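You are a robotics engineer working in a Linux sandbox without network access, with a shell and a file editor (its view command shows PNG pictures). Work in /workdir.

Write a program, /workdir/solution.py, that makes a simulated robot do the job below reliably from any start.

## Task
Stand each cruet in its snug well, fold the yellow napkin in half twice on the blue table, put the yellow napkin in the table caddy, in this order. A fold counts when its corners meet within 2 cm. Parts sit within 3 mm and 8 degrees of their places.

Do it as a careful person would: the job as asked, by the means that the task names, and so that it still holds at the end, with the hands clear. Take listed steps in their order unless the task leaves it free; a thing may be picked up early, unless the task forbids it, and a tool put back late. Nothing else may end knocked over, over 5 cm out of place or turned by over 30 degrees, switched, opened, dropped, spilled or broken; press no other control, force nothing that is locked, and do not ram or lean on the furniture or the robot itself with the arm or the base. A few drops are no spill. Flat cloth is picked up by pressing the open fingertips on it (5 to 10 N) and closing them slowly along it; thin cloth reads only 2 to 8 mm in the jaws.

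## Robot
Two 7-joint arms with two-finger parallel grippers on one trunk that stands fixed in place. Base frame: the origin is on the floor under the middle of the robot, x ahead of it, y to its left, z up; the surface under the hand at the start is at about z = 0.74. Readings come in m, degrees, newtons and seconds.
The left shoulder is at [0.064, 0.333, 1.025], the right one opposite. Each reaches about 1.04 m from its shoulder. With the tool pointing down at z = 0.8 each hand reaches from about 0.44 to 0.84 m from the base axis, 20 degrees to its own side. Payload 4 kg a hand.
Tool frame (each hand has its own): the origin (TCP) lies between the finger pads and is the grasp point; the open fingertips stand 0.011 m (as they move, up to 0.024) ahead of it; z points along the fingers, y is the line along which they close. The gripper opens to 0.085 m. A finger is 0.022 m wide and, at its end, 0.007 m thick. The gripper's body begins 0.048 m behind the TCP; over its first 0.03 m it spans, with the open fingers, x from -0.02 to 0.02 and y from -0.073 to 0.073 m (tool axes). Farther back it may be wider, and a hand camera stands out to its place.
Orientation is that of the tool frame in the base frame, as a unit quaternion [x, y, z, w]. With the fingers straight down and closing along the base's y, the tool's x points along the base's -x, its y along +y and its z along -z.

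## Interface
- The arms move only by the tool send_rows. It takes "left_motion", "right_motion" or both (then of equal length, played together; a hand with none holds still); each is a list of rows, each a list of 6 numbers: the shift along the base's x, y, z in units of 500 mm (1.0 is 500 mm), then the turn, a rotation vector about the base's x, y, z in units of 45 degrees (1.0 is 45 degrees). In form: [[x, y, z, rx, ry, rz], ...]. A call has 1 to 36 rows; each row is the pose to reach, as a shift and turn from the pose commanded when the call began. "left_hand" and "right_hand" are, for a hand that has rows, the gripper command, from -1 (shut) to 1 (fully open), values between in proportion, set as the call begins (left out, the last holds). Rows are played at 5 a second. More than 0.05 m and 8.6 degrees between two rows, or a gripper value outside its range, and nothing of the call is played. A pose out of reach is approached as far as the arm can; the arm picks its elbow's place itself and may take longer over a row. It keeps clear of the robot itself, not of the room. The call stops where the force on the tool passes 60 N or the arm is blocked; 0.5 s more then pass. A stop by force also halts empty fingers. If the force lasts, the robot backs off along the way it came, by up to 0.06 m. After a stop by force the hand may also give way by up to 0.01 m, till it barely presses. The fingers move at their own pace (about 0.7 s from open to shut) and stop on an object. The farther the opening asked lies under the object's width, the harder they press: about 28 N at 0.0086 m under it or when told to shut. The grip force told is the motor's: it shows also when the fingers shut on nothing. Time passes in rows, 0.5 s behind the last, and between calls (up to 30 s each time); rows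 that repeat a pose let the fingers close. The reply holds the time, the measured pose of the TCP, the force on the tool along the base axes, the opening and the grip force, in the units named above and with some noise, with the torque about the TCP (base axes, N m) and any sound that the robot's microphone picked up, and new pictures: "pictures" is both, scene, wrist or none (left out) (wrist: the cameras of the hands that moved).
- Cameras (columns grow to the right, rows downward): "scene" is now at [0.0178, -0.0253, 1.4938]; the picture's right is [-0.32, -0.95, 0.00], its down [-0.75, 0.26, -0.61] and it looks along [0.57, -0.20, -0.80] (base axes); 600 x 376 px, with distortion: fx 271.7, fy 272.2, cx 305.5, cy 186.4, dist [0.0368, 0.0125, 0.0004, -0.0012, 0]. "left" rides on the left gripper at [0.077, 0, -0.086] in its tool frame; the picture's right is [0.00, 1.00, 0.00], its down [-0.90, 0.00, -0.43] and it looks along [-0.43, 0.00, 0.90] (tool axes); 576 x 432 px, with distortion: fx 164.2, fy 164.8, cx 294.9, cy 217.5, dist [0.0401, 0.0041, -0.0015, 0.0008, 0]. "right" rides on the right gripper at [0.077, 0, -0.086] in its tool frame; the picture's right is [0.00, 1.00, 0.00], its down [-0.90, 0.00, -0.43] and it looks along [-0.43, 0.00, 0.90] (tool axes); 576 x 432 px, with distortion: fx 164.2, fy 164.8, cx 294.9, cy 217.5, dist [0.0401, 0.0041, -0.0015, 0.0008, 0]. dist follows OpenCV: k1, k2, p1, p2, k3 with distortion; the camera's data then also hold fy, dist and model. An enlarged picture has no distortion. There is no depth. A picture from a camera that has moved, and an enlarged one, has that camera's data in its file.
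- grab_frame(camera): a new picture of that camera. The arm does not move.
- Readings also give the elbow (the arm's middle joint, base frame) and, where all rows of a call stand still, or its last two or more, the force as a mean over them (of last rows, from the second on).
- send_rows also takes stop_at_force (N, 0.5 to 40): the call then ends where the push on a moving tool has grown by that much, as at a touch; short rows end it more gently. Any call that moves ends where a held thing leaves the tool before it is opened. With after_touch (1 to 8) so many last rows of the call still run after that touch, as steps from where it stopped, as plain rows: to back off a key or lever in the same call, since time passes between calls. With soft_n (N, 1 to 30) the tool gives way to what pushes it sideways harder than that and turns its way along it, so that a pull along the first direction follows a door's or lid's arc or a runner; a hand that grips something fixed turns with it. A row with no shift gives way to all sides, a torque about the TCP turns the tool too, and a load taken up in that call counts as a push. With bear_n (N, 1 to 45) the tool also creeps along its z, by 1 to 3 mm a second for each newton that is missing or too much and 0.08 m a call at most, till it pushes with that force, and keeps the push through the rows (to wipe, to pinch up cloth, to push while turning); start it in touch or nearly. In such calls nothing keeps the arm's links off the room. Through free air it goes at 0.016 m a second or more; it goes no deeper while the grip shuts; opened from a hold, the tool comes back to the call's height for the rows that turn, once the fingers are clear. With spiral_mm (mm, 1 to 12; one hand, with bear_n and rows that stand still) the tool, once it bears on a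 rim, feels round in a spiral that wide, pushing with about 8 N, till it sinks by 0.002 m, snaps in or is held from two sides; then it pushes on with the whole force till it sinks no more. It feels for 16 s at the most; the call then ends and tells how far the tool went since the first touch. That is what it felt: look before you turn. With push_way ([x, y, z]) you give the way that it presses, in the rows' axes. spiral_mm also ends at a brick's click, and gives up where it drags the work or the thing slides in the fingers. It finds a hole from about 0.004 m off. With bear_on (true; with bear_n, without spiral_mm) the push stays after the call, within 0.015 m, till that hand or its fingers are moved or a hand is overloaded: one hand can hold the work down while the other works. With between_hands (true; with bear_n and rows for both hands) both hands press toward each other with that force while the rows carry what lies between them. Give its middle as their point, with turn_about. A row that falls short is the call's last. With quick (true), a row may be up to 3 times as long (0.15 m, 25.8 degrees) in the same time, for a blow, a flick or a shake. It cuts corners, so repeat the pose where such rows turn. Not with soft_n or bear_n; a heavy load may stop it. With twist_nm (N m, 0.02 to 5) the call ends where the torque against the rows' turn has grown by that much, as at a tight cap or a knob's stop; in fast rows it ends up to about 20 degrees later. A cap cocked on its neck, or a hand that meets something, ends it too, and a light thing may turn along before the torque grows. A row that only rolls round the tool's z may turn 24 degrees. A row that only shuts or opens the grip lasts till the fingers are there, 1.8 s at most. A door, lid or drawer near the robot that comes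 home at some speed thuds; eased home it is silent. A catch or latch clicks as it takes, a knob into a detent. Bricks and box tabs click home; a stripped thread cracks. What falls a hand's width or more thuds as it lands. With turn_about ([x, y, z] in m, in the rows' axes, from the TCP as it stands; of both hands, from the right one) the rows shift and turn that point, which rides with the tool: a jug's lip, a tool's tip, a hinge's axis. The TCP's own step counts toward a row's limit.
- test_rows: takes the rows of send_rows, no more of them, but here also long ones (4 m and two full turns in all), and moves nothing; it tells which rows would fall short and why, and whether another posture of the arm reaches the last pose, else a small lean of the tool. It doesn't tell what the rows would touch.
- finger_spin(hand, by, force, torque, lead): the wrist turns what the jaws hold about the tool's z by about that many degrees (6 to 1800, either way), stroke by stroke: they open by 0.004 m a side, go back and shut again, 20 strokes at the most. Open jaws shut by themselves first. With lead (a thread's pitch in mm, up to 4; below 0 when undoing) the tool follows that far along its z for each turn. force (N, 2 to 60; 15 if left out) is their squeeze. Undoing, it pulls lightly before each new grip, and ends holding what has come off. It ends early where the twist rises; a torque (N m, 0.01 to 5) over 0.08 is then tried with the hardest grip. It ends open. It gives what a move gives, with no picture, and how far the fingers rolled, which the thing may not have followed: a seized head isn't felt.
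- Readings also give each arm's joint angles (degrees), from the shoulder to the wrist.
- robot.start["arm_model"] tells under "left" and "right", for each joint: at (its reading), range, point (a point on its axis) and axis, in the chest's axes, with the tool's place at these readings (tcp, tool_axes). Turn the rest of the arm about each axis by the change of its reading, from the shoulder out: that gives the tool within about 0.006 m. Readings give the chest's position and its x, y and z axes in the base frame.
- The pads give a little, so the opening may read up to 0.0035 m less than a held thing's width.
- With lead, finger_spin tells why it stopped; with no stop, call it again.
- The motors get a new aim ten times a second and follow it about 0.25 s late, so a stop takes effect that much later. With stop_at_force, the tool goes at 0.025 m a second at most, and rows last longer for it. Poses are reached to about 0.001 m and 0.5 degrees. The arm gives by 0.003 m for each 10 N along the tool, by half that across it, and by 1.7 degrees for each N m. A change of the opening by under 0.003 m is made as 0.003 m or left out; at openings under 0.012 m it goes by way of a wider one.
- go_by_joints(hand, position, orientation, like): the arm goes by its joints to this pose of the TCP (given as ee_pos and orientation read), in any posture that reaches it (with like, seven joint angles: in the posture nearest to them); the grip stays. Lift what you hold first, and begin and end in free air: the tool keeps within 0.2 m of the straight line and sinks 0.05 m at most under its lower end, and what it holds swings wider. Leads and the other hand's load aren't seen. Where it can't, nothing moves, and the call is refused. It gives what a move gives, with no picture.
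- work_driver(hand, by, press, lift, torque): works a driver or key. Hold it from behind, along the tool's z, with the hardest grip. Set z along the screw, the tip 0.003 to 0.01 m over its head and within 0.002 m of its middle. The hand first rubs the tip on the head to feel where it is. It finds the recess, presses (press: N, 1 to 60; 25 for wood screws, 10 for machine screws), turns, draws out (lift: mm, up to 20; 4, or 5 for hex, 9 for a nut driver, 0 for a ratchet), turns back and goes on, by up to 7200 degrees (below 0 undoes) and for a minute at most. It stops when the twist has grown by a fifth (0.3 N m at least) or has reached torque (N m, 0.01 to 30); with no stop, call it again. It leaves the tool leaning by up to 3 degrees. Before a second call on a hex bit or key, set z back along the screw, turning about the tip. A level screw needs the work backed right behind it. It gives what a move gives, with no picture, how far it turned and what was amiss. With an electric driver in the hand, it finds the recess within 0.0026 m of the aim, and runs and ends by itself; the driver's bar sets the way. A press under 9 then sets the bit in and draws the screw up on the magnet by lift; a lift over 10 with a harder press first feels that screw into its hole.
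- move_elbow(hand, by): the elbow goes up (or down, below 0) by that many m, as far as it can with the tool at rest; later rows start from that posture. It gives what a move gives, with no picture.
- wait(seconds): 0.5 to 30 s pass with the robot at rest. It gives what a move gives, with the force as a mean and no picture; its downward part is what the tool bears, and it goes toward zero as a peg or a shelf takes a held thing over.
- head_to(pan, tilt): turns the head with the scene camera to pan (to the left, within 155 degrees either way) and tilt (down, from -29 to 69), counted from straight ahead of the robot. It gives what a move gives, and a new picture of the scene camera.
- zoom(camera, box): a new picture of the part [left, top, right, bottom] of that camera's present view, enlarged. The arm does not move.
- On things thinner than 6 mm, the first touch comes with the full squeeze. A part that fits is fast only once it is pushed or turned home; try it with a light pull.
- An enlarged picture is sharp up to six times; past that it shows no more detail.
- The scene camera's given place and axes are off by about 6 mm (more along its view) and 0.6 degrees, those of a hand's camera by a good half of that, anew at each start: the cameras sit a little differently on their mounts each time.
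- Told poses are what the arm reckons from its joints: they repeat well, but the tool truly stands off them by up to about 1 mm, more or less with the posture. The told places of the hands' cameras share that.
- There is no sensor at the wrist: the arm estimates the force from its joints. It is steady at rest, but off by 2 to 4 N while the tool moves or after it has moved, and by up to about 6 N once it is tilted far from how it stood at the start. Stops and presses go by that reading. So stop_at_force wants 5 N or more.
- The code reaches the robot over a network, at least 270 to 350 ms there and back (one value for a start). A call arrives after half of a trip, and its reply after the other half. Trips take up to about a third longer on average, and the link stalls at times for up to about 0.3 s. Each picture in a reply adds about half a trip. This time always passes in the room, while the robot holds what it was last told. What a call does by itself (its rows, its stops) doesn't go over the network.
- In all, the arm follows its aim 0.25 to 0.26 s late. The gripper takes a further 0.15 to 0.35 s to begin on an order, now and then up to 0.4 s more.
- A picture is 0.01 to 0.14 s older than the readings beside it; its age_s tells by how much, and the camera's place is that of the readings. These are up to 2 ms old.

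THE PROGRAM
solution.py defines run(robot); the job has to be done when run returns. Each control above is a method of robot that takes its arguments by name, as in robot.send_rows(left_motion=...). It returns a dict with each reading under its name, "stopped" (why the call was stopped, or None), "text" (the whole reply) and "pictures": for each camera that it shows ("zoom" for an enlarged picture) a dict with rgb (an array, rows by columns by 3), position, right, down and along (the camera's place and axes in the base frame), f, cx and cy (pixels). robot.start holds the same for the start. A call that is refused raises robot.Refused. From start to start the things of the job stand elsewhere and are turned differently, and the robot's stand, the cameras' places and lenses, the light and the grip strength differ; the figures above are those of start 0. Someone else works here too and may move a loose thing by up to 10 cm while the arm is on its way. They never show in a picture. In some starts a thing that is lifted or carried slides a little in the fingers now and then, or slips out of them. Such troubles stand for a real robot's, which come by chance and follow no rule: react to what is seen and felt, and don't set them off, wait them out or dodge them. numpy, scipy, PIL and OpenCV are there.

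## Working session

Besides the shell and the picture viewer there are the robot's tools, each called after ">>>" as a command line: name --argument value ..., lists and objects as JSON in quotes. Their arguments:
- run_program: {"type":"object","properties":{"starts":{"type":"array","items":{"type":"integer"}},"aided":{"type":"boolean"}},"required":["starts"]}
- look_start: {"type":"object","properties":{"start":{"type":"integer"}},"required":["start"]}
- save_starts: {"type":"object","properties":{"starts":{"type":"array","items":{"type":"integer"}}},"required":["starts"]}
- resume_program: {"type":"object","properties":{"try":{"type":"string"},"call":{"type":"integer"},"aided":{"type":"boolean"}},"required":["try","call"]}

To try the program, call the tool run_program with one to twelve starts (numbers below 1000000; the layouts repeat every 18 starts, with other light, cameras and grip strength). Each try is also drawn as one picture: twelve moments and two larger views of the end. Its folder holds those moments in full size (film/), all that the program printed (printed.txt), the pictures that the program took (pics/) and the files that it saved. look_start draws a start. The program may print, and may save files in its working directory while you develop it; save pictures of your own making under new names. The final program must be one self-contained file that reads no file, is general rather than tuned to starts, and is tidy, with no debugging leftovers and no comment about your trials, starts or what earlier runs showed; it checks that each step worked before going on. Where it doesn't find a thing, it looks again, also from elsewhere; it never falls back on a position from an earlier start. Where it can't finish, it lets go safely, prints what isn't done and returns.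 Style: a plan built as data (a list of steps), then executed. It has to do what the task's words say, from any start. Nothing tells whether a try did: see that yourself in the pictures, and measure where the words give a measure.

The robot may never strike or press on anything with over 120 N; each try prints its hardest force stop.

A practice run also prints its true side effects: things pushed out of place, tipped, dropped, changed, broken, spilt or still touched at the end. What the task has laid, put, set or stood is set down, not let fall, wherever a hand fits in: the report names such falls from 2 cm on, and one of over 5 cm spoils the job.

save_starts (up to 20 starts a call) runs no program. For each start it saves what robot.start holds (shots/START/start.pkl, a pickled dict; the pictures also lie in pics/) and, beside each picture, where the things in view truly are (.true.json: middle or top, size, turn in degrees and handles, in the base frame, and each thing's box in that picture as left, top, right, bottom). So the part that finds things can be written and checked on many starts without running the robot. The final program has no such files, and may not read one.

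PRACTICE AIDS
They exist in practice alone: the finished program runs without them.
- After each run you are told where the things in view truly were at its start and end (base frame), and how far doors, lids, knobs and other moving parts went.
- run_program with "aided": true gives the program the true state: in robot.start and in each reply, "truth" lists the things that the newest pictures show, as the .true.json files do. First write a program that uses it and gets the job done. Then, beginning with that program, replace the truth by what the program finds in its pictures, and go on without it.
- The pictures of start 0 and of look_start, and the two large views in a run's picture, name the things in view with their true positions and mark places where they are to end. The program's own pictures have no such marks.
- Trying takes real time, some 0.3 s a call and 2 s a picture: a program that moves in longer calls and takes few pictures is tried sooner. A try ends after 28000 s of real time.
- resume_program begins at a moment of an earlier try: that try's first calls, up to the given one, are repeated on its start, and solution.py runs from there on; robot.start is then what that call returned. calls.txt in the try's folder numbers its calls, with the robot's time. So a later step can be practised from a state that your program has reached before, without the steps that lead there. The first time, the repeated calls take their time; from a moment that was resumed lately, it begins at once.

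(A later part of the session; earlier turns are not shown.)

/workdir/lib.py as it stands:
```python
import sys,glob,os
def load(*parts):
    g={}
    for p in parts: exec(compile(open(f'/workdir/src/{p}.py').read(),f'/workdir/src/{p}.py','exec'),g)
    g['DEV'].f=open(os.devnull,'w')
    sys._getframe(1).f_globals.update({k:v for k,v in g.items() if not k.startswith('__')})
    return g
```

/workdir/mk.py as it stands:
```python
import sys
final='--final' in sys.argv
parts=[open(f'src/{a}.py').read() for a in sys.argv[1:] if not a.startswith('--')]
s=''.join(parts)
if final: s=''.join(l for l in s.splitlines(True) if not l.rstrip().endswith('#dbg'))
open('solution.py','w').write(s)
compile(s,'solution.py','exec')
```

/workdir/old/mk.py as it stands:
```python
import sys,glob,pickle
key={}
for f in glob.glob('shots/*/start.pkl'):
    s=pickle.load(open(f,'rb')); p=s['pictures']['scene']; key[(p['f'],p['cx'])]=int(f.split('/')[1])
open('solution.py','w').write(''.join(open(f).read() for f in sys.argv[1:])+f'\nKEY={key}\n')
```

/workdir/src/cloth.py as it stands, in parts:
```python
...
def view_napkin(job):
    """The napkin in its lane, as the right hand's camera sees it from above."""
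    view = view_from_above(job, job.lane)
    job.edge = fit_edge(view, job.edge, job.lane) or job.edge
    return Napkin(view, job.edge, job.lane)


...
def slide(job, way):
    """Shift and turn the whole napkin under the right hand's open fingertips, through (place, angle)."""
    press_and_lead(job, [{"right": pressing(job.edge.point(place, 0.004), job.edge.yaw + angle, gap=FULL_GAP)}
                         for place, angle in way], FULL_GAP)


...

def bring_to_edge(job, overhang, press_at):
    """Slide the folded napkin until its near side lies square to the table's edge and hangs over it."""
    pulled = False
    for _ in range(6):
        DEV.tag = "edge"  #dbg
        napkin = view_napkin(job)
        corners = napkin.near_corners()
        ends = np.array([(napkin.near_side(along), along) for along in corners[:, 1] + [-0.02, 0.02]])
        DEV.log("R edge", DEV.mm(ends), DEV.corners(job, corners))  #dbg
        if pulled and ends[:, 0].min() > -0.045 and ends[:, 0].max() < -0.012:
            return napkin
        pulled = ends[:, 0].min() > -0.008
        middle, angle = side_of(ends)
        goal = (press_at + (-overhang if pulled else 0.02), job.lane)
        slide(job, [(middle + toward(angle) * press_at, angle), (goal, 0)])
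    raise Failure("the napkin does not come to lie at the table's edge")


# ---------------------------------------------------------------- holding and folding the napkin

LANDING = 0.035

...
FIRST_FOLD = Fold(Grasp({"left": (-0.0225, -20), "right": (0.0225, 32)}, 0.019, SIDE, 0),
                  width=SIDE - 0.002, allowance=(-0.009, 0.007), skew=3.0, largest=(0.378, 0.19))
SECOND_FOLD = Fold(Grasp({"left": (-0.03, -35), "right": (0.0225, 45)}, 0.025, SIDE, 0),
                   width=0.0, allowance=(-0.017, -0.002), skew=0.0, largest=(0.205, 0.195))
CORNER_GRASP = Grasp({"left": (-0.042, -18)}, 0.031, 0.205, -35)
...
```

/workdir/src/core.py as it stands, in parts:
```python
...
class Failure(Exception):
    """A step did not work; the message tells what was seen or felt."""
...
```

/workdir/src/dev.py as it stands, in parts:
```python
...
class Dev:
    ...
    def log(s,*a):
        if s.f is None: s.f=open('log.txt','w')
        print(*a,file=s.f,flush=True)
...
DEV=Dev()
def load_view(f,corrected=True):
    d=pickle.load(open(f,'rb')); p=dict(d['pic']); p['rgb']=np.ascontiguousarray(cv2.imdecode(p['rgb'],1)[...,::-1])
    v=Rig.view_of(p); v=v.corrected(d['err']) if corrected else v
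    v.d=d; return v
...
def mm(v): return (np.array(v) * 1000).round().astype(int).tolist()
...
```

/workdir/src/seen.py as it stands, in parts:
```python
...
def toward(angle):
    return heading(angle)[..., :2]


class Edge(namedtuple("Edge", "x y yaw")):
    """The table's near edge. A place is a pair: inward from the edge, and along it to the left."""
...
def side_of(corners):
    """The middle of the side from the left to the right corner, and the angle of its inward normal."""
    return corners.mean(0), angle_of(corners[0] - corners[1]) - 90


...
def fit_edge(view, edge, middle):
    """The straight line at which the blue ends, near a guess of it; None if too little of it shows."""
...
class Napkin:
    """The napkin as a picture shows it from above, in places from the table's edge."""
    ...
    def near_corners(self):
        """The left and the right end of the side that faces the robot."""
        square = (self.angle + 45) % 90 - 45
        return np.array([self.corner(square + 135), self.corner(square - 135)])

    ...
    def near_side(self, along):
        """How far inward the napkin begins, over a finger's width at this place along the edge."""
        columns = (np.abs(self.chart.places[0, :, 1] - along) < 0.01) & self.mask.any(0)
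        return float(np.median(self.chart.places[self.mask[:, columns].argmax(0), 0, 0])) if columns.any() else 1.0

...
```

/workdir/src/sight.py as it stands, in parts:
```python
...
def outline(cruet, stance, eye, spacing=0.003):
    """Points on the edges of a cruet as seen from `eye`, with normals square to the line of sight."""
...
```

```bash
cd /workdir; python t_fold.py "037*"; for d in runs/037_*; do echo "== $d"; grep "^R" $d/log.txt | grep "R edge\|R taken\|R laid\|R option" | cut -c1-170 | sed 's/R edge \[\[[^[]*\[[^[]*/E /'; done | head -70; for d in runs/037_*; do echo -n "${d:5} "; grep "^R taken\|^R hold" $d/log.txt | sed 's/\] \[\[.*/]/; s/R taken/T/; s/R hold//; s/0\.00//g' | uniq | tr -d '\n' | cut -c1-170; echo; done
```

```text
037 327 L 3 seen  45  40 z3 17 c0  46> 22 c3  36> 50 | f1   3  -3 / -7  -4 | sweep   1 z -4| f2   2 -11 /  2   9 / -9  -4 | end   4  -6 /  3   7 / -3  -2 | 18 12
037 328 L 4 seen  18  24 z3  1 c0  18>  6 c3  27> 30 | f1   4  -3 / -6  -2 | sweep   0 z -6| f2   4  -8 /  1   6 / -6  -2 | end   2  -6 /  5   5 / -4  -1 | 15 10
037 332 L 8 seen  24  47 z3  1 c0  22> 21 c3  50> 46 | f1   1   0 /-12   0 | sweep   3 z -9| f2   2  -8 /  0  10 /-12 -10 | end   0  -7 /  4   7 / -9  -8 | 16 12
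037 339 L15 seen  21  32 z3 18 c0  21>  4 c3  32> 35 | f1   8  -4 / -2  -4 | sweep  -1 z -5| f2   5  -9 / -1   2 / -4   2 | end   8   2 /  0   1 / -3   0 | 17 11
== runs/037_start327
R taken [0.0015, 0.0015] [[-16, -242], [-15, -581]] true [[319, -257, 1], [-11, -252, 19], [-14, -577, 21], [253, -570, 1]]
R laid [[22, -224, 1], [30, -228, 24], [45, -552, 26], [50, -552, 12]]
E [[20, -329], [9, -497]] true [[351, -316, 1], [348, -320, 2], [20, -327, 1], [23, -335, 1]]
E [[-18, -324], [-29, -490]] true [[311, -300, 1], [308, -304, 2], [-23, -322, -3], [-19, -330, -4]]
R taken [0.0019, 0.0019] [[-18, -324], [-29, -490]] true [[311, -300, 1], [308, -304, 2], [-14, -325, 27], [-13, -334, 22]]
R laid [[49, -307, 1], [51, -318, 1], [49, -306, 32], [50, -315, 27]]
E [[40, -302], [34, -473]] true [[49, -307, 2], [51, -318, 1], [42, -302, 3], [40, -311, 2]]
E [[-27, -246], [1, -423]] true [[-23, -252, -4], [-20, -263, -5], [-30, -248, -3], [-30, -256, -6]]
E [[16, -239], [-8, -408]] true [[25, -246, 2], [26, -258, 1], [20, -241, 3], [16, -249, 2]]
E [[-26, -245], [1, -423]] true [[-20, -250, -3], [-18, -261, -4], [-27, -246, -2], [-28, -255, -5]]
E [[18, -239], [-6, -409]] true [[26, -246, 2], [27, -257, 1], [21, -241, 4], [17, -249, 2]]
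E [[-28, -246], [1, -422]] true [[-21, -250, -3], [-19, -261, -4], [-28, -246, -2], [-29, -254, -5]]
E [[16, -239], [-7, -408]] true [[24, -245, 2], [25, -257, 1], [19, -240, 4], [15, -248, 2]]
E [[-27, -243], [-20, -412]] true [[-21, -247, -3], [-18, -258, -4], [-28, -242, -2], [-29, -251, -5]]
R taken [0.0033] [[-27, -243], [-20, -412]] true [[-16, -251, 28], [-13, -260, 24], [-20, -247, 37], [-25, -256, 33]]
R option (12, 0, 0, 20, 0.044, 0)
R laid [[192, -13, 48], [195, -21, 42], [191, -12, 58], [187, -20, 54]]
== runs/037_start328
R taken [0.0016, 0.0016] [[-16, -112], [-16, -445]] true [[290, -149, 1], [-10, -122, 17], [-14, -443, 23], [254, -454, 1]]
R laid [[6, -115, 1], [15, -119, 22], [30, -445, 27], [30, -447, 1]]
E [[17, -200], [7, -369]] true [[349, -187, 1], [346, -191, 2], [16, -200, 2], [18, -207, 1]]
E [[-19, -193], [-29, -359]] true [[312, -170, 1], [309, -174, 2], [-23, -193, -4], [-19, -200, -6]]
R taken [0.0019, 0.0019] [[-19, -193], [-29, -359]] true [[312, -170, 1], [309, -174, 2], [-16, -197, 27], [-14, -204, 22]]
R laid [[41, -178, 2], [45, -187, 1], [41, -177, 31], [43, -184, 27]]
E [[34, -171], [30, -343]] true [[40, -178, 2], [44, -186, 1], [35, -174, 3], [34, -180, 2]]
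E [[-27, -114], [-20, -287]] true [[-23, -120, -4], [-19, -129, -6], [-29, -116, -3], [-29, -123, -5]]
R taken [0.0032] [[-27, -114], [-20, -287]] true [[-15, -123, 28], [-12, -131, 24], [-21, -119, 35], [-23, -125, 33]]
R option (-3, 0, 0, 20, 0.117, 0)
R laid [[126, 159, 46], [126, 152, 40], [122, 161, 55], [119, 155, 52]]
== runs/037_start332
R taken [0.0016, 0.0016] [[-15, -122], [2, -460]] true [[321, -135, 1], [-11, -133, 19], [-15, -459, 23], [312, -460, 6]]
R laid [[21, -143, 1], [29, -143, 24], [43, -468, 28], [46, -475, 1]]
E [[13, -216], [7, -381]] true [[341, -197, 1], [341, -198, 2], [11, -216, 1], [12, -230, 1]]
E [[-20, -206], [-28, -369]] true [[306, -179, 1], [305, -180, 2], [-24, -208, -9], [-23, -220, -9]]
R taken [0.002, 0.0029] [[-20, -206], [-28, -369]] true [[305, -179, 1], [304, -180, 2], [-19, -211, 29], [-19, -226, 21]]
R laid [[41, -187, 2], [43, -196, 1], [37, -186, 34], [37, -201, 27]]
E [[30, -184], [30, -350]] true [[40, -188, 1], [42, -196, 1], [28, -188, 1], [28, -198, 1]]
E [[-19, -128], [-38, -288]] true [[-19, -132, -4], [-17, -140, -4], [-30, -133, -9], [-29, -143, -10]]
R taken [0.0032] [[-19, -128], [-38, -288]] true [[-14, -136, 27], [-11, -144, 23], [-25, -137, 36], [-26, -146, 33]]
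R option (2, 0, 0, 20, 0.117, 0)
R laid [[122, 130, 45], [123, 123, 39], [114, 127, 56], [112, 117, 52]]
== runs/037_start339
R taken [0.0017, 0.0017] [[-15, -127], [-28, -464]] true [[321, -137, 1], [-11, -137, 18], [-10, -460, 20], [261, -450, 1]]
R laid [[4, -123, 1], [17, -128, 23], [34, -452, 25], [35, -451, 12]]
E [[17, -218], [7, -385]] true [[349, -200, 1], [346, -208, 2], [17, -219, 3], [21, -221, 1]]
E [[-19, -209], [-24, -375]] true [[313, -180, 1], [310, -188, 2], [-22, -210, -3], [-18, -213, -5]]
R taken [0.0021, 0.0023] [[-19, -209], [-24, -375]] true [[313, -180, 1], [310, -188, 2], [-14, -213, 26], [-11, -215, 22]]
R laid [[46, -199, 2], [51, -208, 1], [48, -199, 31], [51, -201, 28]]
E [[40, -192], [33, -361]] true [[46, -198, 2], [51, -207, 1], [41, -195, 4], [42, -197, 3]]
E [[-26, -133], [-16, -305]] true [[-23, -138, -6], [-18, -147, -6], [-28, -135, -4], [-27, -137, -5]]
R taken [0.0032] [[-26, -133], [-16, -305]] true [[-16, -140, 28], [-12, -149, 23], [-20, -136, 35], [-21, -138, 31]]
R option (84, 0, 0, 20, 0.044, np.float64(0.001))
R laid [[127, 14, 48], [135, 14, 41], [124, 12, 57], [125, 10, 53]]
037_start327 T [15, 15] [15, 15]T [19, 19] [19, 19]T [33] [3] [33]

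037_start328 T [16, 16] [16, 16]T [19, 19] [19, 19]T [32] [27]

037_start332 T [16, 16] [16, 16]T [2, 29] [2, 29]T [32] [29] [32]

037_start339 T [17, 17] [17, 17]T [21, 23] [21, 21]T [32] [32] [36]
```

```bash
cd /workdir && python - <<'E'
import cv2,glob,numpy as np
fs=[]
for s in (327,328,332,339): fs+=sorted(glob.glob(f'runs/037_start{s}/n*edge*.jpg'))[1:4:2]
ims=[]
for f in fs:
    im=cv2.imread(f)[310:,270:530].copy(); im=cv2.resize(im,None,fx=1.5,fy=1.5); cv2.putText(im,f[9:],(3,14),0,0.5,(0,0,255),1); ims.append(im)
cv2.imwrite('my/a.png',np.vstack([np.hstack(ims[i:i+4]) for i in range(0,8,4)]))
E
```

```text
(no output)
```

View /workdir/my/a.png

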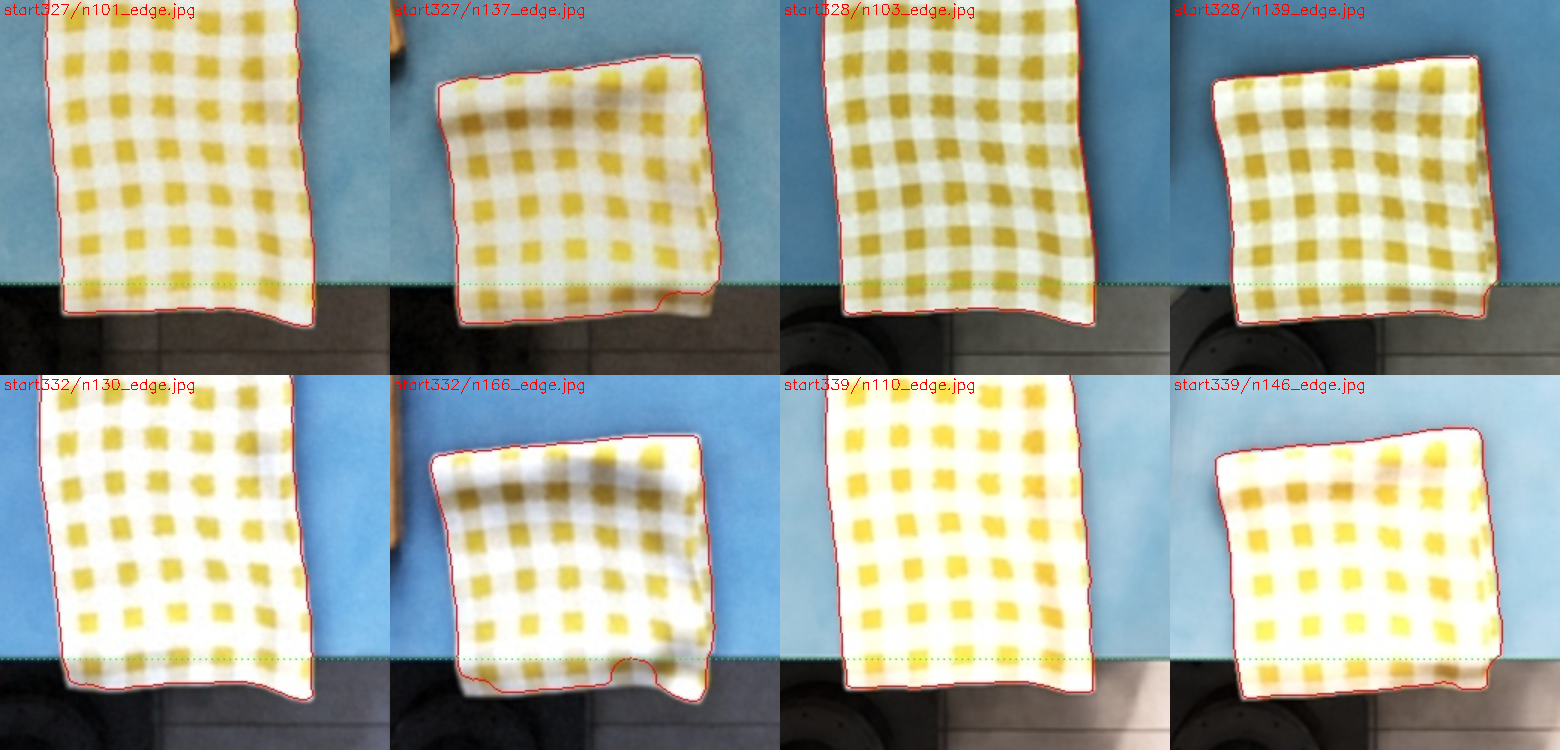

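```bash
cd /workdir && python - <<'E'
s=open('src/cloth.py').read()
def rep(a,b,n=1):
    global s
    assert s.count(a)>=1,a
    s=s.replace(a,b)
a=s.index('def bring_to_edge'); b=s.index('# ---------------------------------------------------------------- holding and folding')
s=s[:a]+'''def bring_to_edge(job, overhang, press_at):
    """Slide the folded napkin until its near side lies square to the table's edge and hangs over it.

    What hangs over is in shade, so the last pull is measured on the table and checked at the far side.
    """
    far_side = None
    for _ in range(6):
        DEV.tag = "edge"  #dbg
        napkin = view_napkin(job)
        corners = napkin.near_corners()
        ends = np.array([(napkin.near_side(along), along) for along in corners[:, 1] + [-0.02, 0.02]])
        DEV.log("R edge", DEV.mm([far_side or 0, napkin.outline[:, 0].max()]), DEV.mm(ends), DEV.corners(job, corners))  #dbg
        if far_side and abs(napkin.outline[:, 0].max() - far_side) < 0.008 and ends[:, 0].max() < 0.004:
            return napkin
        middle, angle = side_of(ends)
        far_side = ((napkin.outline - middle) @ toward(angle)).max() - overhang if ends[:, 0].min() > 0.004 else None
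        slide(job, [(middle + toward(angle) * press_at, angle), ((press_at + (-overhang if far_side else 0.02), job.lane), 0)])
    raise Failure("the napkin does not come to lie at the table's edge")


'''+s[b:]
rep('allowance=(-0.009, 0.007), skew=3.0','allowance=(-0.007, 0.007), skew=3.0')
rep('allowance=(-0.017, -0.002)','allowance=(-0.012, -0.005)')
open('src/cloth.py','w').write(s)
E
cat > t_far.py <<'E'
from lib import *
load('core','dev','sight','seen','cruets','cloth')
import re
for d in sorted(glob.glob('runs/037*')+glob.glob('runs/035_start[1347]')+glob.glob('runs/035_start15')):
    L=open(d+'/log.txt').read().split('\n'); ln=[l for l in L if l.startswith('R lane')][-1]; e=Edge(*map(float,re.findall(r'float64\(([-\d.e]+)\)',ln)[:3])); lane=float(ln.split()[-1]); out=[]
    for f in sorted(glob.glob(d+'/v*_edge.pkl')):
        v=load_view(f); e=fit_edge(v,e,lane) or e; n=Napkin(v,e,lane); c=n.near_corners()
        ends=np.array([(n.near_side(a),a) for a in c[:,1]+[-0.02,0.02]]); m,a=side_of(ends)
        out.append(f"near {mm(ends[:,0])} far {mm(n.outline[:,0].max())} len {mm(((n.outline-m)@toward(a)).max())}")
    print(d[5:],' | '.join(out[:4]))
E
python t_far.py
```

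```text
035_start1 near [18, 11] far 354 len 343 | near [-14, -21] far 320 len 340 | near [37, 32] far 210 len 178 | near [-22, -21] far 153 len 174
035_start15 near [18, 9] far 354 len 342 | near [-15, -18] far 319 len 337 | near [35, 33] far 213 len 180 | near [-24, -10] far 153 len 167
035_start3 near [14, 8] far 351 len 342 | near [-15, -20] far 321 len 339 | near [36, 31] far 211 len 180 | near [-26, -20] far 154 len 175
035_start4 near [16, 10] far 351 len 340 | near [-17, -22] far 318 len 339 | near [34, 28] far 207 len 179 | near [-24, -25] far 152 len 177
035_start7 near [15, 11] far 352 len 340 | near [-15, -19] far 320 len 337 | near [36, 33] far 210 len 177 | near [-26, -17] far 151 len 171
037_start327 near [19, 11] far 354 len 340 | near [-19, -25] far 315 len 339 | near [40, 35] far 220 len 185 | near [-26, -6] far 152 len 164
037_start328 near [16, 9] far 352 len 341 | near [-19, -24] far 316 len 339 | near [34, 31] far 215 len 184 | near [-25, -21] far 152 len 173
037_start332 near [13, 9] far 351 len 342 | near [-18, -22] far 317 len 339 | near [30, 30] far 211 len 181 | near [-16, -22] far 149 len 172
037_start339 near [16, 9] far 352 len 343 | near [-18, -21] far 317 len 338 | near [39, 35] far 221 len 186 | near [-25, -20] far 154 len 175
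```

```bash
cd /workdir && python mk.py core dev sight seen cruets cloth main
```

```text
(no output)
```

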